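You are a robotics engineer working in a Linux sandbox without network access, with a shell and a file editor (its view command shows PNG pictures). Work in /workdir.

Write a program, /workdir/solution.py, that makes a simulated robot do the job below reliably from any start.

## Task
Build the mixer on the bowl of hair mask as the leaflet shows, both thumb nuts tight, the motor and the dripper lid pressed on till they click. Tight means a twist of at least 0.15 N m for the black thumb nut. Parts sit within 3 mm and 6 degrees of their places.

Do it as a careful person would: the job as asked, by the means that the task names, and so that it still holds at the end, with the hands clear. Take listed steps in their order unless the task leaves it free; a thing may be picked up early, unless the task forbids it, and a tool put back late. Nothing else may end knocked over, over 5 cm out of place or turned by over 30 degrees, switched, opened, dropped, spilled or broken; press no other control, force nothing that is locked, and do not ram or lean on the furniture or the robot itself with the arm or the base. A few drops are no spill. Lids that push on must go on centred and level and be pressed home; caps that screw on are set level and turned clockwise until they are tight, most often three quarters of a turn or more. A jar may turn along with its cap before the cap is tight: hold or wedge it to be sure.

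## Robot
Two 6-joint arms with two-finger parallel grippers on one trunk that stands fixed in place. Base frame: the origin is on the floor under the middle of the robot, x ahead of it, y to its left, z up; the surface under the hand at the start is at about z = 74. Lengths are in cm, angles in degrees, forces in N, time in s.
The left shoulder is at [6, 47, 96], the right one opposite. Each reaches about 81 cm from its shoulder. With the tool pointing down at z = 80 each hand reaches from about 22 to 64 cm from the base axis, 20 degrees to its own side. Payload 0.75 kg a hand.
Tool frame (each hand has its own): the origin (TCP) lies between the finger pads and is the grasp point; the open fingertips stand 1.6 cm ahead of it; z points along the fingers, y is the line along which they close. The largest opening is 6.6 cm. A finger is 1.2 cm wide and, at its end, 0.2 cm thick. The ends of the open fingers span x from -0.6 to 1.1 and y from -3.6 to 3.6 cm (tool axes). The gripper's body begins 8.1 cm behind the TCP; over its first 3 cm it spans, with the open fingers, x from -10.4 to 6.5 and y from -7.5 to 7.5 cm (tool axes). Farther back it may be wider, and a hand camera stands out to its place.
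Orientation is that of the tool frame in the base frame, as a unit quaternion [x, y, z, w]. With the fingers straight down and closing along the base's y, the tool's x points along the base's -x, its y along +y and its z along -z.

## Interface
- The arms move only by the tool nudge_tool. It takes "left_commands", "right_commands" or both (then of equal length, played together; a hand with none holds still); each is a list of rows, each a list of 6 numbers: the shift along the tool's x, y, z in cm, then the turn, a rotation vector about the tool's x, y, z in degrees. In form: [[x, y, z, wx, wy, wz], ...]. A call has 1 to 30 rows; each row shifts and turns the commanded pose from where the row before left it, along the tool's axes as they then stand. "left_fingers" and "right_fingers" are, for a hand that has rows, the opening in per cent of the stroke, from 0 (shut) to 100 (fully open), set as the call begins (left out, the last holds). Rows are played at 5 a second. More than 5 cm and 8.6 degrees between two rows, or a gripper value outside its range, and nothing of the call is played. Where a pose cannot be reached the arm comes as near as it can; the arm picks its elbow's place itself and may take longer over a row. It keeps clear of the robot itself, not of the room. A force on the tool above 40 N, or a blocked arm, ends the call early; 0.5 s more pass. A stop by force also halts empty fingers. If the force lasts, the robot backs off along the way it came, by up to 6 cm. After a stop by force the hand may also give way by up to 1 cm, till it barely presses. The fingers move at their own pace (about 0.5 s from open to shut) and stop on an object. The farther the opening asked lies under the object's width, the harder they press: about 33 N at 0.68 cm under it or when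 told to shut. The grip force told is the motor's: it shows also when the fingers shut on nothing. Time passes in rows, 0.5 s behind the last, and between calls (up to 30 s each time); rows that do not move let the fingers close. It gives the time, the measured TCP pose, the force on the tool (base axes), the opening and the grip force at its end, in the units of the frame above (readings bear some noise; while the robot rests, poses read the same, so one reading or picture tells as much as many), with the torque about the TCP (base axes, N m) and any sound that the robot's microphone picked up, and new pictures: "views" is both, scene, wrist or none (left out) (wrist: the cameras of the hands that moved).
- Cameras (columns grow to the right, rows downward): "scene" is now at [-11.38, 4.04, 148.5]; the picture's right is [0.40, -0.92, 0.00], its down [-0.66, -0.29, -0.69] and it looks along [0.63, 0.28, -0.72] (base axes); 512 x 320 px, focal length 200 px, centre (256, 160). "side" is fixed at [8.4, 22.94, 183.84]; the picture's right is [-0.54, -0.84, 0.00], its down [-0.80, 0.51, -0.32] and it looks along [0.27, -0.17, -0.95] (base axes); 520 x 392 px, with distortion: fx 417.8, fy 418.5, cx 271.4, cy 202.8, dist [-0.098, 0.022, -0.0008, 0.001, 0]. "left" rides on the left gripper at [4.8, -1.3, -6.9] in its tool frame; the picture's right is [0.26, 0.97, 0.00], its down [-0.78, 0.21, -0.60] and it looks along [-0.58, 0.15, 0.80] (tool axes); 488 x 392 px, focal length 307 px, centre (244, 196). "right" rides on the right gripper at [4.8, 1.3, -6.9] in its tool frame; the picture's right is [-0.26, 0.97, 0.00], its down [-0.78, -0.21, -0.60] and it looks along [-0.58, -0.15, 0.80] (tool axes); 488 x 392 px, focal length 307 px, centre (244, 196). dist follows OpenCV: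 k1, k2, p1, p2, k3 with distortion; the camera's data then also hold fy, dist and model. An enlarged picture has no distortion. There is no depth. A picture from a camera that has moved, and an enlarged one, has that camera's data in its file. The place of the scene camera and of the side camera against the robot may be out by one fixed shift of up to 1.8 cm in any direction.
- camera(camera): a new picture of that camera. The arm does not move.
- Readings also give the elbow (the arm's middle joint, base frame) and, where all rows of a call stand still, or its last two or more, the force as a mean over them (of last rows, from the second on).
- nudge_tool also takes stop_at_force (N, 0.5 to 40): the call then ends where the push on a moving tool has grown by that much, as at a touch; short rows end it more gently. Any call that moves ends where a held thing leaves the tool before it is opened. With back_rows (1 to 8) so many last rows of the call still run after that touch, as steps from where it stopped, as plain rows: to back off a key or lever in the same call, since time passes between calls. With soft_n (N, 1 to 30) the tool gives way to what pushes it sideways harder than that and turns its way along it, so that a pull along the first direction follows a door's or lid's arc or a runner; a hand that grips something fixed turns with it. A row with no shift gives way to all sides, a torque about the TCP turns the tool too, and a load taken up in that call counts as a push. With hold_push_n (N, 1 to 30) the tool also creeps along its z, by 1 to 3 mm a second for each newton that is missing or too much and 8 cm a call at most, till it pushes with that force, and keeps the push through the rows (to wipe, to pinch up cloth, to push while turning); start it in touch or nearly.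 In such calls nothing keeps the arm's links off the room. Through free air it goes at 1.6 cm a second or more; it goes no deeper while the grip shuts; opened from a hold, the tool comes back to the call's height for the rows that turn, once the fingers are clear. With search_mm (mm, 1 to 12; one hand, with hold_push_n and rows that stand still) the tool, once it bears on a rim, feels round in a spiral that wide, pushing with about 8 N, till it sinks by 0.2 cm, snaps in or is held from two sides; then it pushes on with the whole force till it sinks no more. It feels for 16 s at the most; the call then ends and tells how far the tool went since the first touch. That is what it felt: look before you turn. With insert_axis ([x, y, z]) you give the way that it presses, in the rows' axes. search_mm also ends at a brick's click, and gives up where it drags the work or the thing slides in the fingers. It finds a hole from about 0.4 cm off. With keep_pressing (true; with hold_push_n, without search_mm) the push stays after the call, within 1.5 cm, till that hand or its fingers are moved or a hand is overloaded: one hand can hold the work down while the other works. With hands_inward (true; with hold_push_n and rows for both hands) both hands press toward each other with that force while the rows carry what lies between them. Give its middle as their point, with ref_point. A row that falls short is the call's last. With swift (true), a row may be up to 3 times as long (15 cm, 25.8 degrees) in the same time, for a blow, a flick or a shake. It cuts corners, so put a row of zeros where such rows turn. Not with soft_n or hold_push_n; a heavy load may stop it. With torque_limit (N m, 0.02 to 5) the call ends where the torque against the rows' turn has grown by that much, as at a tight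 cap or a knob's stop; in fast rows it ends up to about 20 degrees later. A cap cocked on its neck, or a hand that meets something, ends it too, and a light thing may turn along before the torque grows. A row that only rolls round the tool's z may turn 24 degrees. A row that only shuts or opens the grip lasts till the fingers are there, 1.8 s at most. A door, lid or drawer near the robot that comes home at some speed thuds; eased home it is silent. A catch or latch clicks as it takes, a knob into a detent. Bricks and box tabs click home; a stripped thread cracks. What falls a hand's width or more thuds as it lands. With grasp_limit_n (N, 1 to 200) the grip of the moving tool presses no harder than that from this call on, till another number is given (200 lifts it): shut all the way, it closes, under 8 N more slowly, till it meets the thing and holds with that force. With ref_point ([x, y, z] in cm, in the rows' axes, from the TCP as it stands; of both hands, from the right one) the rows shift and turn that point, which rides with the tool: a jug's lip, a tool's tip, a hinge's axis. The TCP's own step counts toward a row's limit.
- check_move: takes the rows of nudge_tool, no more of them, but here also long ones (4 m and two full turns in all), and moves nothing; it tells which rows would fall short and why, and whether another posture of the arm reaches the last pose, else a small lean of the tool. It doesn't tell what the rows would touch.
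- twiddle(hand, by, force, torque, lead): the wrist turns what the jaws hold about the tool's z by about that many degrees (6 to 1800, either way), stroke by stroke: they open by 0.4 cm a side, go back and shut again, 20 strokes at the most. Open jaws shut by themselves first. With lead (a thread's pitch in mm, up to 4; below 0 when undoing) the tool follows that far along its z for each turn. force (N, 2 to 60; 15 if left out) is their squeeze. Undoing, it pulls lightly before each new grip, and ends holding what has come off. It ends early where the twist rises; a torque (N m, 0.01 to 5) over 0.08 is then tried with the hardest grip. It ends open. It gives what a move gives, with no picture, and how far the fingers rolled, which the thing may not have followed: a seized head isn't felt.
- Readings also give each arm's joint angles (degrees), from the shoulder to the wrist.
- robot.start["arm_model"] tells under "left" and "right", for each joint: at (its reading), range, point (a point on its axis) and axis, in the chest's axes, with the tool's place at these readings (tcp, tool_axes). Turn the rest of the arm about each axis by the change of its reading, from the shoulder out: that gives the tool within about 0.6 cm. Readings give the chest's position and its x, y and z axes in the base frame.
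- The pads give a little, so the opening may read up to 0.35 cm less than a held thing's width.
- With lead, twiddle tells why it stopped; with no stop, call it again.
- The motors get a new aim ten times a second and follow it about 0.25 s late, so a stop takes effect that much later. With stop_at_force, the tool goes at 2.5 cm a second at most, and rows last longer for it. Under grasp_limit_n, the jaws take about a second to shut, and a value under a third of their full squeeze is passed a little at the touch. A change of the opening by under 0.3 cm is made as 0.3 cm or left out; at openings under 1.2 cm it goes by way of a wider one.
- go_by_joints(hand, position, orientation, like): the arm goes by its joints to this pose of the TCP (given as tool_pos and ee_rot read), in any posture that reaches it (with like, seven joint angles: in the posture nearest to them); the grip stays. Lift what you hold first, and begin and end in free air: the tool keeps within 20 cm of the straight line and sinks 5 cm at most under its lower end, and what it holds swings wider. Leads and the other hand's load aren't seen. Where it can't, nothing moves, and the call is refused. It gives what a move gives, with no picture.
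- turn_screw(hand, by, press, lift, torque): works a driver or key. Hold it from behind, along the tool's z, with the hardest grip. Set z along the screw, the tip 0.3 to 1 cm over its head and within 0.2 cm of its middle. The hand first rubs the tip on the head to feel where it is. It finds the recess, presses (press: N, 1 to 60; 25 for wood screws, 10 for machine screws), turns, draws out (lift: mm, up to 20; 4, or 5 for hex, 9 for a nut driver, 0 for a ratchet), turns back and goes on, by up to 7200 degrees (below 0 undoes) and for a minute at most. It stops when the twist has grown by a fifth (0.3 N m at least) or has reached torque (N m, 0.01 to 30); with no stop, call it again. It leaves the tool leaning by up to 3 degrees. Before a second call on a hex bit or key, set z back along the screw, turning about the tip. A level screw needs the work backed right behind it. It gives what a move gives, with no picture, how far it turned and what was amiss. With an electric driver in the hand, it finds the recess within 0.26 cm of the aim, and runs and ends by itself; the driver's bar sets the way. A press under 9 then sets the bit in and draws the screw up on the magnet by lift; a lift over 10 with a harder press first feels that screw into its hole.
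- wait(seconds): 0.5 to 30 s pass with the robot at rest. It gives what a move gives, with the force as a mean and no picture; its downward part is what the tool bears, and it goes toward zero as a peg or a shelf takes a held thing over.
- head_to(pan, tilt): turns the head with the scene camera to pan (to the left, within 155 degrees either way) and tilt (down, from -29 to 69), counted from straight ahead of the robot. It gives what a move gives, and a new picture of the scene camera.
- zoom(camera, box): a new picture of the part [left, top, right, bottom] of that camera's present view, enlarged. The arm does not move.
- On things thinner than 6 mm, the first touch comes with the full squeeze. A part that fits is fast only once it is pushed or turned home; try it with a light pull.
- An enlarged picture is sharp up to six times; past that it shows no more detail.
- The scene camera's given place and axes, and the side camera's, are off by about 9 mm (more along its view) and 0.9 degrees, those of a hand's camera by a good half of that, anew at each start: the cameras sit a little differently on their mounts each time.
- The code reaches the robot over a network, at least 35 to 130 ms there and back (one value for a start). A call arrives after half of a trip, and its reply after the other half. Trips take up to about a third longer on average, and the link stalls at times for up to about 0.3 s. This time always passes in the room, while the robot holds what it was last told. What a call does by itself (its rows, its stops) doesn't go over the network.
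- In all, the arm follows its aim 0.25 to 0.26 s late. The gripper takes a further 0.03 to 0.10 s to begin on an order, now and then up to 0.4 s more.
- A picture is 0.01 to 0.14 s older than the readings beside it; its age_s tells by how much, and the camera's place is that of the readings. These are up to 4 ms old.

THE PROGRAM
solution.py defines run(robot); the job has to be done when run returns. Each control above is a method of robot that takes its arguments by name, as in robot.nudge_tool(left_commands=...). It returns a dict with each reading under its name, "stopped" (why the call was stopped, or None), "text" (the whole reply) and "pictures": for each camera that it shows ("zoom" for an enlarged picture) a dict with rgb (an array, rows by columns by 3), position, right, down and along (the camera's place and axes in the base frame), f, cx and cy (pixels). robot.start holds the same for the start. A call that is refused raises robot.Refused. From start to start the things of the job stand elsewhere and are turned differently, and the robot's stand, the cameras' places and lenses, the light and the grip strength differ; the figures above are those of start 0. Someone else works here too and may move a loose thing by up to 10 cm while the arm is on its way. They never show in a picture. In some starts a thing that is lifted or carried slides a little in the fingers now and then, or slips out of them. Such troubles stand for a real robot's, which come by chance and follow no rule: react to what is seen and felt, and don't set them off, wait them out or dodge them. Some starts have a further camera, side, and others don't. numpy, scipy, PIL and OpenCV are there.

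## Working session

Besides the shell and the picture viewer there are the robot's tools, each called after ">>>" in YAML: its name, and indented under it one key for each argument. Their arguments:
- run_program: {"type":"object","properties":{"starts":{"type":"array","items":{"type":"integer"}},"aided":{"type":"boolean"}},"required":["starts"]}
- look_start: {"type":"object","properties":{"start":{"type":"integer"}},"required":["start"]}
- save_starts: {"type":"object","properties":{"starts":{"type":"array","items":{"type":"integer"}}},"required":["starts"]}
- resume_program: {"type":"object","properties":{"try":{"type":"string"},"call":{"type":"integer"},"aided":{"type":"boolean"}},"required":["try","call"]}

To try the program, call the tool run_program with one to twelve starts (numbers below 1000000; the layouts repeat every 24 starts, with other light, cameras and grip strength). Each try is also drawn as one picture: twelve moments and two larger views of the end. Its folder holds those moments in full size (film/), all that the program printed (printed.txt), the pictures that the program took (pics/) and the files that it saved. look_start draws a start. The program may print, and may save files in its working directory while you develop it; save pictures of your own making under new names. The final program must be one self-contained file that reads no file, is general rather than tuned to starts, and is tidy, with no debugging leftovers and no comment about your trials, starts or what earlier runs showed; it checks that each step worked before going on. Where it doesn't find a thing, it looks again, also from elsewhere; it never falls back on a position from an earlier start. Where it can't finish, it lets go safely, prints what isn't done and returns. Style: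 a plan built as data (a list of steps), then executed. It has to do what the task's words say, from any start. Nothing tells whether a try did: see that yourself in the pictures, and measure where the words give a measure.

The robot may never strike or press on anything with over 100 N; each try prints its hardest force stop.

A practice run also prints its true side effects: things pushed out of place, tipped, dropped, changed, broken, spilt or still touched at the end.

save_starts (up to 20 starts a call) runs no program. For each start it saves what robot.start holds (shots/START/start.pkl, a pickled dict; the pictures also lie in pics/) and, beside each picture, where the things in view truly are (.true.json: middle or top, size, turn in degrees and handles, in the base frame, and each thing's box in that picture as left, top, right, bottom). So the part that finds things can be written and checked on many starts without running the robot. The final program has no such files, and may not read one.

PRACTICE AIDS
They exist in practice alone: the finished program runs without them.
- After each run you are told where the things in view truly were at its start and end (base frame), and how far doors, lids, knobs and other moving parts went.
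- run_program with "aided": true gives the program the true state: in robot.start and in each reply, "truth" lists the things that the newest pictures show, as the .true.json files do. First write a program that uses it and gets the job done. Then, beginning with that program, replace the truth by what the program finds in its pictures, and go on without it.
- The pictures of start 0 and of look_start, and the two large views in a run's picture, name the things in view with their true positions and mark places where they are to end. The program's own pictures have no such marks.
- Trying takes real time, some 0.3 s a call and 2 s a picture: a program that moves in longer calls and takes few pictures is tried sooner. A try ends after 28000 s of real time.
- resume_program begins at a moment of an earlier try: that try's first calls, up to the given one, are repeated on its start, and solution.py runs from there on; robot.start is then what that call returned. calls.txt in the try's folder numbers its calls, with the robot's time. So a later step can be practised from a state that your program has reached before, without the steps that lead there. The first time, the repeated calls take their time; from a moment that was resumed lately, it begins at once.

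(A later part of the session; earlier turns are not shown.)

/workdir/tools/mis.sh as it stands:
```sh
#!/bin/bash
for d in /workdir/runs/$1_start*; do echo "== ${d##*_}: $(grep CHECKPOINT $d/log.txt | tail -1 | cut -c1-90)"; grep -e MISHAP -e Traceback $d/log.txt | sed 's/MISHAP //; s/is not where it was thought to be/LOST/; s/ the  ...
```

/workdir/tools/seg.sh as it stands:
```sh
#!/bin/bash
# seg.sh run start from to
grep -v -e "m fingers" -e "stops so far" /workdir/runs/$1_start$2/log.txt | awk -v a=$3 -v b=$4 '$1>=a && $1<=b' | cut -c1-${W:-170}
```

>>> run_program:
  starts: [49,51,53,54,56,57,58,61,40,41,42,43]
  aided: true

```text
start 49: the program ran to its end; ended at 2050 s after 1125 calls; force stops 0; side effects: none; picture: runs/042_start49/film.png
truly, at the start (base frame, cm): mixer bowl middle [38.7, 21.0, 78.4], turned -114.0 degrees; wire beater middle [30.0, 72.0, 79.2], turned -123.0 degrees; grey bush middle [36.1, 56.3, 75.5], turned -72.0 degrees; orange gear middle [31.1, 3.2, 75.6], turned 30.0 degrees; wire beater middle [38.8, 62.5, 80.0], turned 5.0 degrees; grey bush middle [33.6, 61.9, 75.5], turned -146.0 degrees; orange gear middle [30.8, -13.1, 75.6], turned 146.0 degrees; bowl lid middle [53.0, 58.0, 77.5], turned -75.0 degrees; blue gear middle [33.4, -21.6, 75.9], turned -110.0 degrees; gear cover middle [42.1, -2.2, 77.2], turned -95.0 degrees; oil dripper middle [55.8, 3.6, 77.9], turned 79.0 degrees; red drip pin middle [54.9, -15.3, 78.7], turned -95.0 degrees; black thumb nut middle [52.4, -10.4, 75.8], turned 88.0 degrees; black thumb nut middle [33.6, -2.8, 75.8], turned -91.0 degrees; cordless motor middle [49.0, -17.4, 77.0], turned 48.0 degrees; dripper lid middle [58.0, -8.0, 75.5], turned -99.0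 degrees
truly, at the end (base frame, cm): mixer bowl middle [38.7, 21.1, 78.4], turned -115.0 degrees; wire beater middle [37.9, 19.1, 80.5], turned 146.0 degrees; grey bush middle [39.7, 23.1, 83.5], turned -149.0 degrees; orange gear middle [39.7, 23.1, 85.0], turned -3.0 degrees; wire beater middle [39.6, 23.1, 80.5], turned -60.0 degrees; grey bush middle [37.9, 19.1, 83.5], turned 103.0 degrees; orange gear middle [37.9, 19.1, 85.0], turned 95.0 degrees; bowl lid middle [38.9, 21.2, 84.7], turned 66.0 degrees; blue gear middle [35.9, 23.7, 85.5], turned 114.0 degrees; gear cover middle [37.3, 21.9, 85.8], turned 66.0 degrees; oil dripper middle [52.6, 9.2, 75.9], turned -47.0 degrees; red drip pin middle [43.6, 18.5, 81.3], turned -16.0 degrees; black thumb nut middle [36.3, 16.3, 87.6], turned 58.0 degrees; black thumb nut middle [40.7, 26.4, 87.6], turned 67.0 degrees; cordless motor middle [36.0, 23.8, 91.5], turned -138.0 degrees; dripper lid middle [50.2, 6.9, 75.9], turned -45.0 degrees
orange gear 2: the left arm was stopped on its way
drip pin: the right hand is held up
drip pin: the left hand is held up
drip pin: the drip pin does not sit right
drip pin: the dripper lid is not where it was thought to be
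drip pin: the dripper lid is not where it was thought to be
drip pin: the dripper lid is not where it was thought to be
drip pin: the dripper lid is not where it was thought to be
drip pin: the dripper lid is not where it was thought to be
Not done: drip pin, lid still square

start 51: the program ran to its end; ended at 2410 s after 1210 calls; force stops 0; side effects: none; picture: runs/042_start51/film.png
truly, at the start (base frame, cm): mixer bowl middle [55.6, 5.3, 78.4], turned 150.0 degrees; wire beater middle [48.1, 49.1, 80.0], turned -60.0 degrees; grey bush middle [54.7, 26.3, 75.5], turned 33.0 degrees; orange gear middle [37.3, -6.9, 75.3], turned 24.0 degrees; wire beater middle [36.4, 16.0, 75.5], turned 170.0 degrees; grey bush middle [44.6, 29.1, 75.5], turned 139.0 degrees; orange gear middle [40.3, -33.6, 75.6], turned -179.0 degrees; bowl lid middle [61.5, 39.5, 77.5], turned 180.0 degrees; blue gear middle [62.6, -33.1, 76.1], turned 33.0 degrees; gear cover middle [48.2, -16.0, 77.2], turned -90.0 degrees; oil dripper middle [60.5, -12.5, 78.1], turned -90.0 degrees; red drip pin middle [60.5, -27.5, 78.7], turned -90.0 degrees; black thumb nut middle [40.4, -20.3, 75.8], turned -110.0 degrees; black thumb nut middle [57.4, -35.8, 75.0], turned -136.0 degrees; cordless motor middle [49.7, -33.7, 77.0], turned -72.0 degrees; dripper lid middle [60.4, -22.0, 75.5], turned -134.0 degrees
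truly, at the end (base frame, cm): mixer bowl middle [44.2, 12.9, 78.4], turned 112.0 degrees; wire beater middle [45.1, 10.9, 80.5], turned -149.0 degrees; grey bush middle [45.0, 11.0, 83.5], turned 3.0 degrees; orange gear middle [43.4, 15.1, 85.0], turned -67.0 degrees; wire beater middle [43.4, 15.0, 80.5], turned 117.0 degrees; grey bush middle [43.4, 15.0, 83.5], turned 39.0 degrees; orange gear middle [45.0, 11.0, 85.0], turned -105.0 degrees; bowl lid middle [44.3, 13.0, 84.7], turned 111.0 degrees; blue gear middle [40.4, 12.8, 85.5], turned 8.0 degrees; gear cover middle [42.7, 12.3, 85.8], turned 111.0 degrees; oil dripper middle [49.4, 14.9, 85.2], turned -149.0 degrees; red drip pin middle [49.4, 14.9, 87.4], turned -123.0 degrees; black thumb nut middle [45.8, 7.7, 87.6], turned 28.0 degrees; black thumb nut middle [42.0, 18.0, 87.6], turned -17.0 degrees; cordless motor middle [40.4, 12.8, 91.5], turned -124.0 degrees; dripper lid middle [49.4, 14.9, 88.6], turned 7.0 degrees
beater 2: the fingers did not get the beater
beater 2: no free way for the left arm
thumb nut 1: the thumb nut is not where it was thought to be
thumb nut 2 tight: the left hand is held up
thumb nut 2 tight: the thumb nut is not where it was thought to be
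drip pin: the right hand is held up
drip pin: the right hand is held up
The mixer is built.

start 53: the program ran to its end; ended at 1873 s after 938 calls; force stops 0; side effects: none; picture: runs/042_start53/film.png
truly, at the start (base frame, cm): mixer bowl middle [42.7, 22.6, 78.4], turned 66.0 degrees; wire beater middle [37.0, 50.2, 80.0], turned -94.0 degrees; grey bush middle [27.1, 54.0, 75.0], turned -79.0 degrees; orange gear middle [33.0, 3.0, 75.6], turned -90.0 degrees; wire beater middle [34.7, 38.1, 80.0], turned -55.0 degrees; grey bush middle [35.3, 66.8, 74.7], turned -119.0 degrees; orange gear middle [33.9, -5.8, 75.6], turned -128.0 degrees; bowl lid middle [50.5, 45.6, 77.5], turned 165.0 degrees; blue gear middle [29.4, -21.0, 75.8], turned -93.0 degrees; gear cover middle [43.2, -1.0, 77.2], turned -90.0 degrees; oil dripper middle [56.6, -1.2, 77.9], turned 39.0 degrees; red drip pin middle [55.5, -12.5, 78.7], turned -90.0 degrees; black thumb nut middle [48.4, -10.7, 75.8], turned -86.0 degrees; black thumb nut middle [36.3, -16.8, 75.8], turned -137.0 degrees; cordless motor middle [44.8, -19.0, 77.0], turned 116.0 degrees; dripper lid middle [59.9, -19.4, 75.5], turned 11.0 degrees
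truly, at the end (base frame, cm): mixer bowl middle [42.8, 22.6, 78.4], turned 66.0 degrees; wire beater middle [43.7, 24.5, 80.5], turned -129.0 degrees; grey bush middle [42.0, 20.5, 83.5], turned 169.0 degrees; orange gear middle [42.0, 20.5, 85.0], turned -103.0 degrees; wire beater middle [42.0, 20.5, 80.5], turned -71.0 degrees; grey bush middle [43.7, 24.5, 83.5], turned 99.0 degrees; orange gear middle [43.7, 24.4, 85.0], turned -80.0 degrees; bowl lid middle [42.9, 22.4, 84.7], turned -114.0 degrees; blue gear middle [45.8, 19.8, 85.5], turned -144.0 degrees; gear cover middle [44.4, 21.7, 85.8], turned -114.0 degrees; oil dripper middle [37.9, 24.7, 85.2], turned 83.0 degrees; red drip pin middle [33.4, 12.2, 74.5], turned 169.0 degrees; black thumb nut middle [41.0, 17.3, 87.6], turned 76.0 degrees; black thumb nut middle [45.5, 27.3, 87.6], turned 16.0 degrees; cordless motor middle [45.8, 19.8, 91.5], turned 64.0 degrees; dripper lid middle [37.9, 24.7, 88.6], turned 65.0 degrees
drip pin: the right hand is held up
The mixer is built.

start 54: the program ran to its end; ended at 3368 s after 1339 calls; force stops 0; side effects: none; picture: runs/042_start54/film.png
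truly, at the start (base frame, cm): mixer bowl middle [42.4, 24.7, 78.4], turned 56.0 degrees; wire beater middle [34.3, 71.9, 75.6], turned -166.0 degrees; grey bush middle [30.1, 52.2, 75.5], turned -51.0 degrees; orange gear middle [33.7, 7.4, 75.5], turned 76.0 degrees; wire beater middle [31.8, 73.8, 75.5], turned 176.0 degrees; grey bush middle [50.1, 59.6, 75.5], turned -45.0 degrees; orange gear middle [33.8, -12.9, 75.6], turned 3.0 degrees; bowl lid middle [49.0, 48.6, 77.5], turned -90.0 degrees; blue gear middle [54.0, -19.2, 76.1], turned -131.0 degrees; gear cover middle [43.1, 4.9, 77.2], turned 88.0 degrees; oil dripper middle [61.8, -0.4, 75.7], turned -40.0 degrees; red drip pin middle [55.5, -12.5, 78.7], turned -90.0 degrees; black thumb nut middle [33.7, -3.7, 75.8], turned 53.0 degrees; black thumb nut middle [29.7, -5.9, 75.8], turned 5.0 degrees; cordless motor middle [46.3, -6.6, 77.0], turned -23.0 degrees; dripper lid middle [39.0, -21.0, 75.2], turned 141.0 degrees
truly, at the end (base frame, cm): mixer bowl middle [42.5, 24.5, 78.4], turned 54.0 degrees; wire beater middle [41.3, 22.6, 80.5], turned 110.0 degrees; grey bush middle [41.4, 22.5, 83.5], turned -68.0 degrees; orange gear middle [41.4, 22.6, 85.0], turned -6.0 degrees; wire beater middle [43.8, 26.2, 80.5], turned -78.0 degrees; grey bush middle [43.8, 26.2, 83.5], turned -52.0 degrees; orange gear middle [43.8, 26.2, 85.0], turned -85.0 degrees; bowl lid middle [42.6, 24.3, 84.7], turned -125.0 degrees; blue gear middle [45.0, 21.2, 85.5], turned -116.0 degrees; gear cover middle [44.0, 23.3, 85.8], turned -124.0 degrees; oil dripper middle [38.1, 27.4, 85.2], turned 160.0 degrees; red drip pin middle [38.1, 27.4, 87.4], turned -163.0 degrees; black thumb nut middle [39.9, 19.6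, 87.6], turned -143.0 degrees; black thumb nut middle [46.1, 28.6, 87.6], turned -91.0 degrees; cordless motor middle [45.0, 21.2, 91.5], turned 89.0 degrees; dripper lid middle [38.1, 27.4, 88.6], turned -177.0 degrees
survey of the bench: the beater is not to be found
beater 1: the beater is not where it was thought to be
beater 1: the beater does not go on
bush 2: the bush is not where it was thought to be
motor: the right arm was stopped on its way
The mixer is built.

start 56: the program ran to its end; ended at 1467 s after 703 calls; force stops 0; side effects: none; picture: runs/042_start56/film.png
truly, at the start (base frame, cm): mixer bowl middle [56.7, 18.2, 78.4], turned 8.0 degrees; wire beater middle [33.0, 62.7, 79.2], turned 38.0 degrees; grey bush middle [43.7, 57.8, 75.5], turned -114.0 degrees; orange gear middle [38.4, 7.9, 75.4], turned 175.0 degrees; wire beater middle [60.8, 47.3, 80.0], turned 90.0 degrees; grey bush middle [39.0, 59.8, 75.5], turned 163.0 degrees; orange gear middle [35.8, -0.9, 75.6], turned -44.0 degrees; bowl lid middle [58.7, 65.4, 77.5], turned -118.0 degrees; blue gear middle [34.2, -15.5, 76.1], turned 156.0 degrees; gear cover middle [48.2, -1.0, 77.2], turned -90.0 degrees; oil dripper middle [58.2, -7.3, 77.9], turned -97.0 degrees; red drip pin middle [60.5, -12.5, 78.7], turned -90.0 degrees; black thumb nut middle [38.1, -25.2, 75.0], turned -170.0 degrees; black thumb nut middle [69.1, -10.3, 75.0], turned 104.0 degrees; cordless motor middle [47.5, -10.7, 77.0], turned 71.0 degrees; dripper lid middle [57.9, -18.3, 75.5], turned -53.0 degrees
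truly, at the end (base frame, cm): mixer bowl middle [51.0, 21.4, 78.4], turned 4.0 degrees; wire beater middle [48.8, 21.2, 80.5], turned -24.0 degrees; grey bush middle [48.9, 21.2, 83.5], turned -172.0 degrees; orange gear middle [48.9, 21.1, 85.0], turned 141.0 degrees; wire beater middle [53.2, 21.5, 80.5], turned 59.0 degrees; grey bush middle [53.3, 21.4, 83.5], turned 119.0 degrees; orange gear middle [53.3, 21.4, 85.0], turned -17.0 degrees; bowl lid middle [51.1, 21.3, 84.7], turned -177.0 degrees; blue gear middle [50.1, 17.5, 85.5], turned -61.0 degrees; gear cover middle [51.2, 19.6, 85.8], turned -177.0 degrees; oil dripper middle [58.2, -7.3, 77.9], turned -97.0 degrees; red drip pin middle [60.5, -12.5, 78.7], turned -90.0 degrees; black thumb nut middle [45.7, 20.6, 87.6], turned -150.0 degrees; black thumb nut middle [69.1, -10.3, 75.0], turned 104.0 degrees; cordless motor middle [47.3, -11.4, 77.0], turned 71.0 degrees; dripper lid middle [57.9, -18.3, 75.5], turned -53.0 degrees
beater 1: the beater is not where it was thought to be
thumb nut 1: no way to get at the thumb nut
thumb nut 2: no way to get at the thumb nut
thumb nut 2: no way to get at the thumb nut
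thumb nut 2: no way to get at the thumb nut
thumb nut 2: no way to get at the thumb nut
thumb nut 2: no way to get at the thumb nut
thumb nut 2: no way to get at the thumb nut
thumb nut 2: no way to get at the thumb nut
thumb nut 2: no way to get at the thumb nut
Not done: thumb nut 2, thumb nut 2 tight, thumb nut 1 still tight, lid square on the bowl, motor, motor clicked, dripper, dripper lid, dripper lid clicked, drip pin, lid still square

start 57: the program ran to its end; ended at 1900 s after 1097 calls; force stops 0; side effects: none; picture: runs/042_start57/film.png
truly, at the start (base frame, cm): mixer bowl middle [53.5, 12.5, 78.4], turned -173.0 degrees; wire beater middle [31.4, 38.9, 80.0], turned 172.0 degrees; grey bush middle [45.2, 58.7, 75.5], turned 143.0 degrees; orange gear middle [30.0, 1.7, 75.4], turned -164.0 degrees; wire beater middle [38.2, 54.4, 80.0], turned 143.0 degrees; grey bush middle [29.2, 46.9, 75.5], turned 131.0 degrees; orange gear middle [32.1, -4.7, 75.6], turned 10.0 degrees; bowl lid middle [52.3, 37.3, 77.5], turned 172.0 degrees; blue gear middle [32.8, -25.2, 76.1], turned -160.0 degrees; gear cover middle [41.9, -6.7, 77.2], turned -89.0 degrees; oil dripper middle [46.6, -17.9, 77.9], turned -2.0 degrees; red drip pin middle [54.5, -17.9, 78.7], turned -89.0 degrees; black thumb nut middle [63.6, -14.2, 75.0], turned 59.0 degrees; black thumb nut middle [57.0, -22.2, 75.8], turned -10.0 degrees; cordless motor middle [29.3, -19.1, 77.0], turned 63.0 degrees; dripper lid middle [48.2, -24.0, 75.5], turned -61.0 degrees
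truly, at the end (base frame, cm): mixer bowl middle [47.6, 15.8, 78.4], turned -170.0 degrees; wire beater middle [49.8, 16.2, 80.5], turned 102.0 degrees; grey bush middle [45.4, 15.4, 83.5], turned 153.0 degrees; orange gear middle [45.4, 15.4, 85.0], turned 167.0 degrees; wire beater middle [45.5, 15.4, 80.5], turned 106.0 degrees; grey bush middle [49.8, 16.1, 83.5], turned 143.0 degrees; orange gear middle [49.8, 16.1, 85.0], turned 35.0 degrees; bowl lid middle [47.6, 15.7, 84.7], turned -170.0 degrees; blue gear middle [47.1, 11.8, 85.5], turned 106.0 degrees; gear cover middle [47.9, 14.0, 85.8], turned -170.0 degrees; oil dripper middle [46.7, 21.1, 85.2], turned 139.0 degrees; red drip pin middle [46.7, 21.1, 87.4], turned -118.0 degrees; black thumb nut middle [53.1, 16.3, 87.6], turned 165.0 degrees; black thumb nut middle [42.2, 14.3, 87.6], turned -125.0 degrees; cordless motor middle [47.1, 11.9, 91.5], turned -137.0 degrees; dripper lid middle [46.7, 21.1, 88.6], turned 7.0 degrees
bush 1: the fingers did not get the bush
thumb nut 1: the thumb nut is not where it was thought to be
motor: the right hand is held up
The mixer is built.

start 58: the program ran to its end; ended at 1713 s after 892 calls; force stops 0; side effects: none; picture: runs/042_start58/film.png
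truly, at the start (base frame, cm): mixer bowl middle [49.0, 19.0, 78.4], turned -17.0 degrees; wire beater middle [35.9, 49.8, 80.0], turned -143.0 degrees; grey bush middle [36.0, 59.0, 75.5], turned -33.0 degrees; orange gear middle [36.0, 0.5, 75.6], turned 160.0 degrees; wire beater middle [52.1, 57.7, 80.0], turned -16.0 degrees; grey bush middle [42.9, 61.9, 74.8], turned 11.0 degrees; orange gear middle [34.1, -13.1, 75.6], turned 57.0 degrees; bowl lid middle [51.6, 40.7, 77.5], turned 75.0 degrees; blue gear middle [39.5, -23.7, 76.1], turned 140.0 degrees; gear cover middle [47.4, -5.6, 77.2], turned -90.0 degrees; oil dripper middle [63.0, -3.0, 77.9], turned -91.0 degrees; red drip pin middle [59.8, -17.1, 78.7], turned -90.0 degrees; black thumb nut middle [57.2, -13.4, 75.8], turned 124.0 degrees; black thumb nut middle [65.6, -23.6, 75.0], turned -27.0 degrees; cordless motor middle [51.1, -22.8, 77.0], turned 108.0 degrees; dripper lid middle [50.4, -16.0, 75.5], turned -76.0 degrees
truly, at the end (base frame, cm): mixer bowl middle [48.9, 19.0, 78.4], turned -17.0 degrees; wire beater middle [51.1, 18.4, 80.5], turned 173.0 degrees; grey bush middle [51.1, 18.3, 83.5], turned -90.0 degrees; orange gear middle [51.1, 18.3, 85.0], turned -147.0 degrees; wire beater middle [46.8, 19.6, 80.5], turned -72.0 degrees; grey bush middle [46.8, 19.6, 83.5], turned -18.0 degrees; orange gear middle [46.9, 19.7, 85.0], turned -28.0 degrees; bowl lid middle [49.0, 19.0, 84.7], turned -18.0 degrees; blue gear middle [51.3, 22.1, 85.5], turned 128.0 degrees; gear cover middle [49.6, 20.6, 85.8], turned -18.0 degrees; oil dripper middle [47.3, 13.8, 85.2], turned -67.0 degrees; red drip pin middle [47.3, 13.8, 87.4], turned 26.0 degrees; black thumb nut middle [54.4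, 17.6, 87.6], turned 6.0 degrees; black thumb nut middle [43.9, 21.1, 87.6], turned -150.0 degrees; cordless motor middle [51.3, 22.1, 91.5], turned -114.0 degrees; dripper lid middle [47.3, 13.8, 88.6], turned 31.0 degrees
The mixer is built.

start 61: the program ran to its end; ended at 1866 s after 1069 calls; force stops 0; side effects: none; picture: runs/042_start61/film.png
truly, at the start (base frame, cm): mixer bowl middle [48.6, 20.9, 78.4], turned -28.0 degrees; wire beater middle [45.0, 35.6, 80.0], turned 89.0 degrees; grey bush middle [28.4, 59.0, 75.5], turned -106.0 degrees; orange gear middle [31.3, -2.2, 75.6], turned -42.0 degrees; wire beater middle [30.7, 39.2, 80.0], turned 11.0 degrees; grey bush middle [28.3, 45.4, 75.5], turned -158.0 degrees; orange gear middle [31.5, -11.2, 75.6], turned -133.0 degrees; bowl lid middle [47.8, 53.3, 77.5], turned 172.0 degrees; blue gear middle [49.6, -26.1, 75.8], turned 60.0 degrees; gear cover middle [45.0, -1.2, 77.2], turned -79.0 degrees; oil dripper middle [53.2, -27.8, 75.7], turned -11.0 degrees; red drip pin middle [55.5, -17.5, 78.7], turned -90.0 degrees; black thumb nut middle [58.0, 6.3, 75.0], turned 101.0 degrees; black thumb nut middle [34.8, -25.8, 75.0], turned -130.0 degrees; cordless motor middle [40.9, -17.7, 77.0], turned -121.0 degrees; dripper lid middle [56.6, -6.1, 75.5], turned 48.0 degrees
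truly, at the end (base frame, cm): mixer bowl middle [48.6, 20.8, 78.4], turned -29.0 degrees; wire beater middle [46.7, 21.8, 80.5], turned 70.0 degrees; grey bush middle [50.6, 19.9, 83.5], turned -134.0 degrees; orange gear middle [46.7, 21.8, 85.0], turned -62.0 degrees; wire beater middle [50.6, 19.8, 80.5], turned 61.0 degrees; grey bush middle [46.6, 21.8, 83.5], turned -98.0 degrees; orange gear middle [50.7, 19.8, 85.0], turned -114.0 degrees; bowl lid middle [48.7, 20.8, 84.7], turned 154.0 degrees; blue gear middle [45.9, 18.0, 85.5], turned -99.0 degrees; gear cover middle [47.9, 19.3, 85.8], turned 154.0 degrees; oil dripper middle [51.1, 25.7, 85.2], turned 126.0 degrees; red drip pin middle [51.1, 25.7, 87.4], turned -37.0 degrees; black thumb nut middle [43.6, 22.9, 87.6], turned 41.0 degrees; black thumb nut middle [53.4, 18.0, 87.6], turned 26.0 degrees; cordless motor middle [46.0, 18.0, 91.5], turned -130.0 degrees; dripper lid middle [51.1, 25.7, 88.6], turned 165.0 degrees
beater 1: the beater is not where it was thought to be
bush 2: the bush is not where it was thought to be
blue gear: the blue gear can't be made out in the hand
blue gear: the blue gear can't be made out in the hand
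blue gear: the blue gear can't be made out in the hand
cover: the cover is not where it was thought to be
The mixer is built.

start 40: the program ran to its end; ended at 1184 s after 639 calls; force stops 0; side effects: none; picture: runs/042_start40/film.png
truly, at the start (base frame, cm): mixer bowl middle [43.4, 21.4, 78.4], turned -119.0 degrees; wire beater middle [42.5, 66.6, 80.0], turned 162.0 degrees; grey bush middle [31.5, 66.3, 75.5], turned -167.0 degrees; orange gear middle [46.3, 4.2, 75.6], turned -105.0 degrees; wire beater middle [32.6, 47.6, 80.0], turned -29.0 degrees; grey bush middle [31.6, 55.2, 75.5], turned -151.0 degrees; orange gear middle [36.9, -17.7, 75.6], turned 18.0 degrees; bowl lid middle [49.4, 47.2, 77.5], turned 146.0 degrees; blue gear middle [30.4, -19.5, 76.1], turned -70.0 degrees; gear cover middle [38.5, -6.0, 77.2], turned -7.0 degrees; oil dripper middle [59.9, 7.9, 77.1], turned -101.0 degrees; red drip pin middle [55.5, -12.5, 78.7], turned -90.0 degrees; black thumb nut middle [64.5, -7.1, 75.0], turned 137.0 degrees; black thumb nut middle [50.3, -12.5, 75.8], turned -136.0 degrees; cordless motor middle [49.2, -18.0, 77.0], turned 171.0 degrees; dripper lid middle [53.7, -2.1, 75.5], turned -135.0 degrees
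truly, at the end (base frame, cm): mixer bowl middle [43.5, 21.4, 78.4], turned -120.0 degrees; wire beater middle [42.5, 19.4, 80.5], turned 90.0 degrees; grey bush middle [44.7, 23.3, 83.5], turned -170.0 degrees; orange gear middle [42.6, 19.4, 85.0], turned -137.0 degrees; wire beater middle [44.6, 23.3, 80.5], turned -61.0 degrees; grey bush middle [42.6, 19.4, 83.5], turned -132.0 degrees; orange gear middle [44.7, 23.3, 85.0], turned 127.0 degrees; bowl lid middle [43.6, 21.3, 84.7], turned -118.0 degrees; blue gear middle [46.4, 18.5, 85.5], turned -133.0 degrees; gear cover middle [45.1, 20.5, 85.8], turned -119.0 degrees; oil dripper middle [59.9, 7.9, 77.1], turned -101.0 degrees; red drip pin middle [55.5, -12.5, 78.7], turned -90.0 degrees; black thumb nut middle [64.5, -7.1, 75.0], turned 137.0 degrees; black thumb nut middle [41.4, 16.3, 87.6], turned -163.0 degrees; cordless motor middle [49.4, -16.8, 77.0], turned 90.0 degrees; dripper lid middle [53.7, -2.1, 75.5], turned -135.0 degrees
thumb nut 2: no way to get at the thumb nut
thumb nut 2: no way to get at the thumb nut
thumb nut 2: no way to get at the thumb nut
thumb nut 2: no way to get at the thumb nut
thumb nut 2: no way to get at the thumb nut
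thumb nut 2: no way to get at the thumb nut
thumb nut 2: no way to get at the thumb nut
thumb nut 2: no way to get at the thumb nut
Not done: thumb nut 2, thumb nut 2 tight, thumb nut 1 still tight, lid square on the bowl, motor, motor clicked, dripper, dripper lid, dripper lid clicked, drip pin, lid still square

start 41: the program ran to its end; ended at 2311 s after 1389 calls; force stops 0; side effects: none; picture: runs/042_start41/film.png
truly, at the start (base frame, cm): mixer bowl middle [39.9, 20.2, 78.4], turned -129.0 degrees; wire beater middle [43.1, 61.9, 80.0], turned 40.0 degrees; grey bush middle [28.5, 58.0, 75.0], turned 86.0 degrees; orange gear middle [51.4, -7.6, 75.6], turned -16.0 degrees; wire beater middle [36.9, 53.5, 80.0], turned -21.0 degrees; grey bush middle [30.9, 49.2, 75.5], turned -66.0 degrees; orange gear middle [28.6, -8.6, 75.6], turned -33.0 degrees; bowl lid middle [51.6, 44.3, 77.5], turned 102.0 degrees; blue gear middle [59.5, -8.0, 75.8], turned -115.0 degrees; gear cover middle [41.8, -5.1, 77.2], turned -88.0 degrees; oil dripper middle [57.1, 1.9, 77.9], turned 40.0 degrees; red drip pin middle [54.4, -16.2, 78.7], turned -88.0 degrees; black thumb nut middle [60.8, -25.2, 75.0], turned -89.0 degrees; black thumb nut middle [47.3, -28.7, 75.0], turned -11.0 degrees; cordless motor middle [30.9, -0.2, 77.0], turned -145.0 degrees; dripper lid middle [33.1, -24.0, 75.5], turned -141.0 degrees
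truly, at the end (base frame, cm): mixer bowl middle [40.0, 20.3, 78.4], turned -129.0 degrees; wire beater middle [38.5, 18.5, 80.5], turned -31.0 degrees; grey bush middle [41.2, 22.0, 83.5], turned -128.0 degrees; orange gear middle [38.4, 18.5, 85.0], turned 0.0 degrees; wire beater middle [41.3, 22.0, 80.5], turned -71.0 degrees; grey bush middle [38.5, 18.5, 83.5], turned -56.0 degrees; orange gear middle [41.3, 22.0, 85.0], turned 29.0 degrees; bowl lid middle [39.8, 20.3, 84.7], turned -128.0 degrees; blue gear middle [42.0, 17.1, 85.5], turned -32.0 degrees; gear cover middle [41.2, 19.3, 85.8], turned -128.0 degrees; oil dripper middle [35.5, 23.7, 85.2], turned 5.0 degrees; red drip pin middle [35.5, 23.7, 87.4], turned 126.0 degrees; black thumb nut middle [43.5, 24.4, 87.6], turned -84.0 degrees; black thumb nut middle [36.7, 15.7, 87.6], turned 37.0 degrees; cordless motor middle [42.1, 17.1, 91.5], turned 41.0 degrees; dripper lid middle [35.5, 23.7, 88.6], turned -112.0 degrees
lid: the lid does not go on
thumb nut 2: the thumb nut is not where it was thought to be
drip pin: the right hand is held up
drip pin: the right hand is held up
drip pin: the right hand is held up
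drip pin: the drip pin is not where it was thought to be
drip pin: the drip pin is not where it was thought to be
drip pin: the drip pin does not get to its place
The mixer is built.

start 42: the program ran to its end; ended at 2087 s after 1196 calls; force stops 0; side effects: none; picture: runs/042_start42/film.png
truly, at the start (base frame, cm): mixer bowl middle [50.0, 20.2, 78.4], turned 59.0 degrees; wire beater middle [36.9, 51.6, 80.0], turned -50.0 degrees; grey bush middle [28.5, 52.9, 74.9], turned -131.0 degrees; orange gear middle [30.2, 0.9, 75.6], turned -65.0 degrees; wire beater middle [38.8, 39.6, 80.0], turned -84.0 degrees; grey bush middle [27.2, 58.5, 75.0], turned -91.0 degrees; orange gear middle [30.0, -9.9, 75.6], turned -107.0 degrees; bowl lid middle [52.8, 56.0, 77.5], turned 66.0 degrees; blue gear middle [35.5, -16.7, 76.1], turned -117.0 degrees; gear cover middle [44.9, -3.1, 77.2], turned 3.0 degrees; oil dripper middle [57.7, 0.8, 77.9], turned 21.0 degrees; red drip pin middle [55.5, -17.5, 78.7], turned -90.0 degrees; black thumb nut middle [58.8, -10.5, 75.8], turned 179.0 degrees; black thumb nut middle [25.0, -22.0, 75.0], turned -108.0 degrees; cordless motor middle [57.5, -26.3, 76.8], turned -27.0 degrees; dripper lid middle [49.0, -13.5, 75.5], turned -136.0 degrees
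truly, at the end (base frame, cm): mixer bowl middle [48.6, 19.8, 78.4], turned 52.0 degrees; wire beater middle [47.2, 18.1, 80.5], turned -91.0 degrees; grey bush middle [49.7, 21.7, 83.5], turned 91.0 degrees; orange gear middle [49.6, 21.7, 85.0], turned -77.0 degrees; wire beater middle [49.8, 21.6, 80.5], turned -113.0 degrees; grey bush middle [47.2, 18.1, 83.5], turned 93.0 degrees; orange gear middle [47.2, 18.1, 85.0], turned -41.0 degrees; bowl lid middle [48.5, 19.9, 84.7], turned 55.0 degrees; gear cover middle [47.1, 20.9, 85.8], turned 55.0 degrees; oil dripper middle [52.9, 16.8, 85.2], turned 175.0 degrees; red drip pin middle [52.9, 16.7, 87.4], turned 61.0 degrees; black thumb nut middle [51.3, 24.6, 87.6], turned 59.0 degrees; black thumb nut middle [45.0, 15.6, 87.6], turned 137.0 degrees; cordless motor middle [46.2, 23.0, 91.5], turned -129.0 degrees; dripper lid middle [52.9, 16.8, 88.6], turned -113.0 degrees; parts board middle [45.6, 51.4, 75.4], turned -85.0 degrees
bush 2: the fingers did not get the bush
thumb nut 1: the thumb nut is not where it was thought to be
thumb nut 2 tight: the thumb nut does not get tight
drip pin: the drip pin is not where it was thought to be
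The mixer is built.

start 43: the program ran to its end; ended at 1765 s after 962 calls; force stops 0; side effects: none; picture: runs/042_start43/film.png
truly, at the start (base frame, cm): mixer bowl middle [46.4, 17.8, 78.4], turned 130.0 degrees; wire beater middle [37.4, 38.1, 80.0], turned 114.0 degrees; grey bush middle [34.4, 52.5, 75.5], turned 12.0 degrees; orange gear middle [36.8, -2.1, 75.6], turned 127.0 degrees; wire beater middle [55.5, 35.7, 80.0], turned -100.0 degrees; grey bush middle [42.8, 62.9, 75.0], turned 19.0 degrees; orange gear middle [66.1, -17.7, 75.3], turned 111.0 degrees; bowl lid middle [57.7, 49.5, 77.5], turned 85.0 degrees; blue gear middle [35.4, -22.4, 76.1], turned -15.0 degrees; gear cover middle [49.0, -6.1, 77.2], turned 166.0 degrees; oil dripper middle [59.2, -24.0, 77.9], turned -83.0 degrees; red drip pin middle [60.5, -17.5, 78.7], turned -90.0 degrees; black thumb nut middle [40.4, -30.4, 75.0], turned -66.0 degrees; black thumb nut middle [36.6, -14.5, 75.8], turned 3.0 degrees; cordless motor middle [55.1, -17.5, 77.0], turned 83.0 degrees; dripper lid middle [70.1, -25.1, 74.7], turned -4.0 degrees
truly, at the end (base frame, cm): mixer bowl middle [46.4, 17.9, 78.4], turned 129.0 degrees; wire beater middle [47.8, 16.3, 80.5], turned 98.0 degrees; grey bush middle [47.8, 16.4, 83.5], turned 57.0 degrees; orange gear middle [47.8, 16.3, 85.0], turned 179.0 degrees; wire beater middle [45.0, 19.7, 80.5], turned -132.0 degrees; grey bush middle [45.0, 19.8, 83.5], turned -14.0 degrees; orange gear middle [45.0, 19.8, 85.0], turned -104.0 degrees; bowl lid middle [46.3, 18.1, 84.7], turned -51.0 degrees; blue gear middle [49.9, 19.5, 85.5], turned -75.0 degrees; gear cover middle [47.6, 19.2, 85.8], turned -50.0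 degrees; oil dripper middle [42.1, 14.5, 85.2], turned -137.0 degrees; red drip pin middle [42.1, 14.6, 87.4], turned -110.0 degrees; black thumb nut middle [43.2, 22.6, 87.6], turned -55.0 degrees; black thumb nut middle [50.1, 14.1, 87.6], turned 164.0 degrees; cordless motor middle [49.9, 19.5, 91.5], turned -174.0 degrees; dripper lid middle [42.1, 14.5, 88.6], turned 22.0 degrees
beater 1: the beater is not where it was thought to be
motor: the left hand is held up
The mixer is built.
```

```bash
cd /workdir && rm -rf src_042 && cp -r src src_042 && tools/mis.sh 042
```

```text
== start40:  540 CHECKPOINT thumb nut 1 tight call 540 real 2006 cpu 178 robot 928.1
549 thumb nut 2: no way to get at thumb nut x8;639 Not done: thumb nut 2, thumb nut 2 tight, thumb nut 1 still tight, lid square on bowl, motor, motor clicked, dripper, dripper lid, dripper lid clicked, drip pin, lid still square
== start41: 1386 CHECKPOINT lid still square call 1386 real 4149 cpu 303 robot 2299.0
240 lid: lid does not go on;676 thumb nut 2: thumb nut LOST;1087 drip pin: right hand is held up x3;1130 drip pin: drip pin LOST x2;1309 drip pin: drip pin does not get to its place;1389 The mixer is built.
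== start42: 1195 CHECKPOINT lid still square call 1195 real 4182 cpu 333 robot 2081.4
264 bush 2: fingers did not get bush;472 thumb nut 1: thumb nut LOST;734 thumb nut 2 tight: thumb nut does not get tight;1083 drip pin: drip pin LOST;1196 The mixer is built.
== start43:  960 CHECKPOINT lid still square call 960 real 3714 cpu 314 robot 1755.3
67 beater 1: beater LOST;801 motor: left hand is held up;962 The mixer is built.
== start49:  932 CHECKPOINT dripper lid clicked call 932 real 4128 cpu 390 robot 1791.4
321 orange gear 2: left arm was stopped on its way;962 drip pin: right hand is held up;975 drip pin: left hand is held up;1011 drip pin: drip pin does not sit right;1031 drip pin: dripper lid LOST x5;1125 Not done: drip pin, lid still square
== start51: 1208 CHECKPOINT lid still square call 1208 real 5076 cpu 684 robot 2400.6
133 beater 2: fingers did not get beater;191 beater 2: no free way for left arm;572 thumb nut 1: thumb nut LOST;847 thumb nut 2 tight: left hand is held up;858 thumb nut 2 tight: thumb nut LOST;1163 drip pin: right hand is held up x2;1210 The mixer is built.
== start53:  936 CHECKPOINT lid still square call 936 real 4103 cpu 498 robot 1858.8
889 drip pin: right hand is held up;938 The mixer is built.
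== start54: 1338 CHECKPOINT lid still square call 1338 real 6262 cpu 1565 robot 3364.1
124 survey of bench: beater is not to be found;220 beater 1: beater LOST;350 beater 1: beater does not go on;520 bush 2: bush LOST;1049 motor: right arm was stopped on its way;1339 The mixer is built.
== start56:  604 CHECKPOINT thumb nut 1 tight call 604 real 2839 cpu 375 robot 1209.3
82 beater 1: beater LOST;494 thumb nut 1: no way to get at thumb nut;613 thumb nut 2: no way to get at thumb nut x8;703 Not done: thumb nut 2, thumb nut 2 tight, thumb nut 1 still tight, lid square on bowl, motor, motor clicked, dripper, dripper lid, dripper lid clicked, drip pin, lid still square
== start57: 1096 CHECKPOINT lid still square call 1096 real 3804 cpu 305 robot 1894.4
213 bush 1: fingers did not get bush;549 thumb nut 1: thumb nut LOST;866 motor: right hand is held up;1097 The mixer is built.
== start58:  890 CHECKPOINT lid still square call 890 real 3711 cpu 385 robot 1703.8
892 The mixer is built.
== start61: 1068 CHECKPOINT lid still square call 1068 real 3757 cpu 358 robot 1861.7
61 beater 1: beater LOST;234 bush 2: bush LOST;378 blue gear: blue gear can't be made out in hand x3;464 cover: cover LOST;1069 The mixer is built.
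```

```bash
cd /workdir && W=200 tools/seg.sh 042 53 868 938
```

```text
 869   m l dripper lid score 0.73 seen 308 step [-0.05  0.01  0.03  0.07  0.02  0.07] chi 1 true [-0.44  0.63  0.03] tilt 0.0/0
 869   m l bowl score 0.70 seen 14 step [ 0.09 -0.01 -0.11 -0.14 -0.3  -0.01] chi 4 true [-0.35  0.45  0.06] tilt 0.2/0
 869   m l lid score 0.36 seen 98 step [-0.06  0.02 -0.09 -0.05 -0.92  0.06] chi 15 true [-0.5   0.71  0.04] tilt 0.8/0
 869   m l cover score 0.51 seen 130 step [ 0.12 -0.03 -0.06  0.19  0.54  0.28] chi 13 true [-0.38  0.69 -0.02] tilt 0.4/0
 869   m l dripper score 0.74 seen 29 step [0.03 0.01 0.06 0.06 0.06 0.  ] chi 2 true [-0.43  0.62  0.04] tilt 0.2/0
 869   m l thumb nut score 0.61 seen 181 step [ 0.09 -0.02 -0.06  0.19  0.25 -0.18] chi 3 true [-0.46  0.65  0.02] tilt 0.5/0
 869   m l thumb nut score 0.59 seen 224 step [ 0.07 -0.03  0.01 -0.02  0.1   0.24] chi 6 true [-0.38  0.69  0.06] tilt 0.4/0
 869  travel left [-20. -15. 100.   0.  85.   4.] short -0.5
 870  travel right [ 37.  40.  62. -10.  67. -79.] short -0.3
 873  travel right [ 57.  55.  44. -44.  93. -29.] short -0.0
 875   m r drip pin score 0.76 seen 70 step [-0.03 -0.07  0.18  0.42 -0.13  0.02] chi 0 true [-0.2   0.76 -0.17] tilt 0.4/0
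 875   m r drip pin score 0.72 seen 78 step [ 0.25 -0.14 -0.1  -0.02 -0.16  2.79] chi 10 true [-0.21  0.68  0.04] tilt 0.5/0
 875   m FAIL r drip pin score 0.16 seen 82 step [-0.27 -0.95  2.21  3.73 -1.27  5.17] chi 28 true [ 1.    0.9  -1.77] tilt 114.9/0
 875   m FAIL r drip pin score 0.10 seen 107 step [ 1.42  1.3  -0.46  7.25 -5.39  0.66] chi 21 true [ 1.    0.9  -1.77] tilt 114.9/0
 875   m FAIL r drip pin score 0.19 seen 74 step [-0.18 -0.57  1.62  3.6  -1.9   0.2 ] chi 12 true [-0.38  1.03 -2.52] tilt 100.8/0
 875   m FAIL r drip pin score 0.02 seen 114 step [  0.41  -0.23  -0.34 -10.51   4.99  -8.2 ] chi 3 true [-0.38  1.03 -2.52] tilt 100.8/0
 875   m r drip pin score 0.76 seen 70 step [-0.03 -0.07  0.18  0.42 -0.13  0.02] chi 0 true [-0.2   0.76 -0.17] tilt 0.4/0
 875   m r drip pin score 0.72 seen 78 step [ 0.25 -0.14 -0.1  -0.02 -0.16  2.79] chi 10 true [-0.21  0.68  0.04] tilt 0.5/0
 875 IDENT drip pin [ 55.29 -11.82  78.74] tilt 0 true [-0.21  0.68  0.04] 0
 875 PICK right drip pin pitch 75 w 1.5 at [ 55.29 -11.82  78.74]
 875  travel right [  12.   57.   72.   84.   74. -126.] short -0.1
 878   m r drip pin score 0.62 seen 60 step [-0.02  0.27 -0.01 -0.15  0.21  0.56] chi 11 true [-0.22  0.78  0.06] tilt 0.4/0
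 879   settle [-0.08 -0.    0.13  0.21 -0.25  0.7 ]
 881   fingers right 0 -> 1.34 33.4
 883   m r drip pin score 0.57 seen 86 step [ 0.09  0.45  0.04  4.18 -0.14 -0.51] chi 6 true [-0.11  1.13  0.12] tilt 4.5/0
 883  travel right [ 61.  62.  27.  44.  29. -46.] short -0.1
 884 FIT right drip pin pitch 71
 889 MISHAP drip pin: the right hand is held up
 890   fingers right 0 -> 1.34 33.0
 891 STEP drip pin
 891  travel right [ 61.  62.  27.  44.  29. -46.] short -0.1
 892 FIT right drip pin pitch 71
 896   settle [-0.31 -0.1  -0.92 -0.56  0.54  0.08]
 897   m r drip pin score 0.55 seen 90 step [ 0.05  0.02 -0.   -0.21 -0.46  0.04] chi 1 true [-0.29  0.92  0.06] tilt 0.8/5
 902   settle [ 0.03 -0.07 -0.34 -0.51  0.21 -0.13]
 903   sink to 5.11 at 5.54 aside [0. 0.] off [ 0.09  0.01 -0.   -0.09 -0.17 -0.09] F [8.7, 10.9, -1.5] gap 1.34
 904   sink to 4.66 at 5.51 aside [0. 0.] off [ 0.19  0.23 -0.    1.11 -0.19 -0.09] F [4.8, 6.3, 5.8] gap 1.34
 907   settle [-0.04 -0.06  0.01 -0.02 -0.2   0.09]
 908   sink to 5.06 at 5.52 aside [0.08 0.08] off [ 0.02  0.12 -0.    0.37 -0.28  0.14] F [-2.0, -3.8, 5.2] gap 1.34
 909   sink to 4.61 at 5.48 aside [0.08 0.08] off [-0.02  0.26  0.    0.72 -0.3   0.13] F [-8.5, -12.7, 8.4] gap 1.34
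 912   settle [ 0.01  0.03 -0.15 -0.08 -0.17 -0.09]
 913   sink to 5.03 at 5.45 aside [-0.08  0.08] off [ 0.09  0.07  0.    0.37 -0.18  0.  ] F [-1.4, -0.1, 4.7] gap 1.34
 914   sink to 4.58 at 5.39 aside [-0.08  0.08] off [ 0.06  0.19  0.    0.87 -0.15  0.03] F [3.3, 3.2, 4.2] gap 1.34
 917   settle [-0.13 -0.01 -0.93 -0.66  0.23 -0.04]
 918   sink to 4.21 at 3.87 aside [-0.08 -0.08] off [-0.07 -0.05  0.   -0.22  0.4  -0.23] F [14.1, 19.0, -6.5] gap 1.34
 919   sink to 3.42 at 3.88 aside [-0.08 -0.08] off [ 0.11  0.05 -0.    0.24 -0.12  0.  ] F [2.1, 2.8, 3.2] gap 1.34
 920   sink to 2.97 at 3.62 aside [-0.08 -0.08] off [-0.16  0.2   0.    0.65  0.05  0.13] F [2.3, 1.4, 3.1] gap 1.34
 921   sink to 2.52 at 3.17 aside [-0.08 -0.08] off [-0.05  0.11  0.    0.72 -0.07  0.13] F [2.3, 1.5, 2.7] gap 1.34
 922   sink to 2.07 at 3.19 aside [-0.08 -0.08] off [ 0.13  0.2   0.    1.   -0.29 -0.02] F [-2.5, -2.3, 4.0] gap 1.34
 923   sink to 2.64 at 2.26 aside [-0.08 -0.08] off [-0.37 -0.08  0.   -0.22  0.53  0.23] F [4.5, 7.1, -3.0] gap 1.34
 925   fingers right 2.5 -> 2.53 0.0
 927   m r dripper lid score 0.89 seen 50 step [-0.08 -0.01 -0.04  0.14 -0.08  0.23] chi 1 true [-0.5   0.52 -0.  ] tilt 0.1/0
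 928   m r drip pin score 0.21 seen 42 step [-0.19 -0.02 -0.85 -0.95 -2.12  0.07] chi 1 true [ 3.64 12.94 12.89] tilt 1.2/84
 928 SEAT drip pin [ 0.29 -0.04  1.15]
 928 CHECKPOINT drip pin call 928 real 4074 cpu 486 robot 1842.0
 928 STEP lid still square
 928  travel left [25. 17. 80. 12. 87. -9.] short -0.5
 930   m l cover score 0.43 seen 196 step [ 0.08 -0.04 -0.07  0.27  0.09 -0.27] chi 2 true [-0.34  0.67 -0.04] tilt 0.1/0
 930   m FAIL l lid score 0.17 seen 60 step [ 0.02 -0.01  0.01 -0.09 -0.09 -0.21] chi 1 true [-0.43  0.68  0.04] tilt 0.3/0
 930   m l motor score 0.61 seen 142 step [0.01 0.03 0.07 0.03 0.06 0.03] chi 2 true [-0.4   0.7   0.08] tilt 0.4/0
 930   m l dripper lid score 0.79 seen 83 step [ 0.    0.07  0.02 -0.32  0.58 -0.36] chi 6 true [-0.44  0.56  0.02] tilt 0.5/0
 930   m l thumb nut score 0.52 seen 193 step [ 0.02 -0.01 -0.07 -0.16  0.11 -0.06] chi 1 true [-0.43  0.64  0.02] tilt 0.3/0
 930   m l thumb nut score 0.49 seen 209 step [ 0.04 -0.05 -0.07  0.28 -0.03  0.25] chi 3 true [-0.33  0.57  0.05] tilt 0.3/0
 930  travel left [-41.  16. 122.  39.  89. -92.] short -0.1
 932   m l lid score 0.40 seen 115 step [ 0.02 -0.02 -0.03 -0.1   0.05 -0.98] chi 4 true [-0.41  0.68  0.03] tilt 0.2/0
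 932   m l lid score 0.32 seen 144 step [-0.38  0.76 -0.04 -1.33 -0.31  0.11] chi 15 true [-0.71  1.23 -0.03] tilt 1.4/0
 932   m l lid score 0.33 seen 143 step [-0.36  0.71 -0.05 -1.41 -0.21  7.91] chi 4 true [-0.79  1.37 -0.01] tilt 1.5/0
 932   m FAIL l lid score 0.33 seen 144 step [-0.37  0.71 -0.05 -1.41 -0.16  8.16] chi 1 true [-0.42  0.67  0.05] tilt 0.1/0
 932   m l cover score 0.48 seen 155 step [ 0.07 -0.13  0.   -0.46 -0.01  0.61] chi 9 true [-0.33  0.66 -0.03] tilt 0.3/0
 933   m FAIL l beater score 0.26 seen 123 step [ 0.04 -0.09 -0.07  0.11 -0.76 -0.21] chi 2 true [-0.38  0.6   0.05] tilt 0.2/1
 933   m FAIL l beater score 0.22 seen 79 step [ 0.    0.03 -0.06 -0.25  0.58 -9.66] chi 2 true [-0.39  0.54  0.06] tilt 0.2/1
 933  travel left [ -2.  47.  57.  29. 108. -94.] short -0.1
 935   m l lid score 0.38 seen 104 step [ 0.02 -0.    0.05  0.01  0.1  -0.01] chi 3 true [-0.41  0.63  0.05] tilt 0.3/0
 935   m l lid score 0.35 seen 120 step [ 0.17  0.39  0.03 -1.58  0.81  4.65] chi 22 true [-0.28  0.97  0.03] tilt 1.8/0
 935   m l lid score 0.35 seen 118 step [ 0.17  0.38  0.03 -1.64  0.83  4.54] chi 6 true [-0.26  1.05  0.06] tilt 2.0/0
 935   m FAIL l lid score 0.37 seen 118 step [ 0.11  0.22  0.   -2.94  1.45  2.4 ] chi 5 true [-0.41  0.68  0.03] tilt 0.3/0
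 935   m FAIL l cover score 0.33 seen 152 step [-0.05 -0.07 -0.   -0.03  0.07  0.47] chi 3 true [-0.33  0.61 -0.02] tilt 0.3/0
 936   m FAIL l beater score 0.25 seen 87 step [-0.04 -0.1  -0.07 -0.03  0.94 -1.15] chi 1 true [-0.38  0.59  0.05] tilt 0.2/1
 936 ASKEW -1.0 bowl 67.0 lid -114.0 [('mixer bowl', 66.0), ('bowl lid', -114.0)]
 936 CHECKPOINT lid still square call 936 real 4103 cpu 498 robot 1858.8
 936  travel left [-20. -15. 100.   0.  85. -90.] short -0.4
 937  travel right [ -5. -15. 100.   0.  85. -87.] short -0.2
 938 MISHAP The mixer is built.
```

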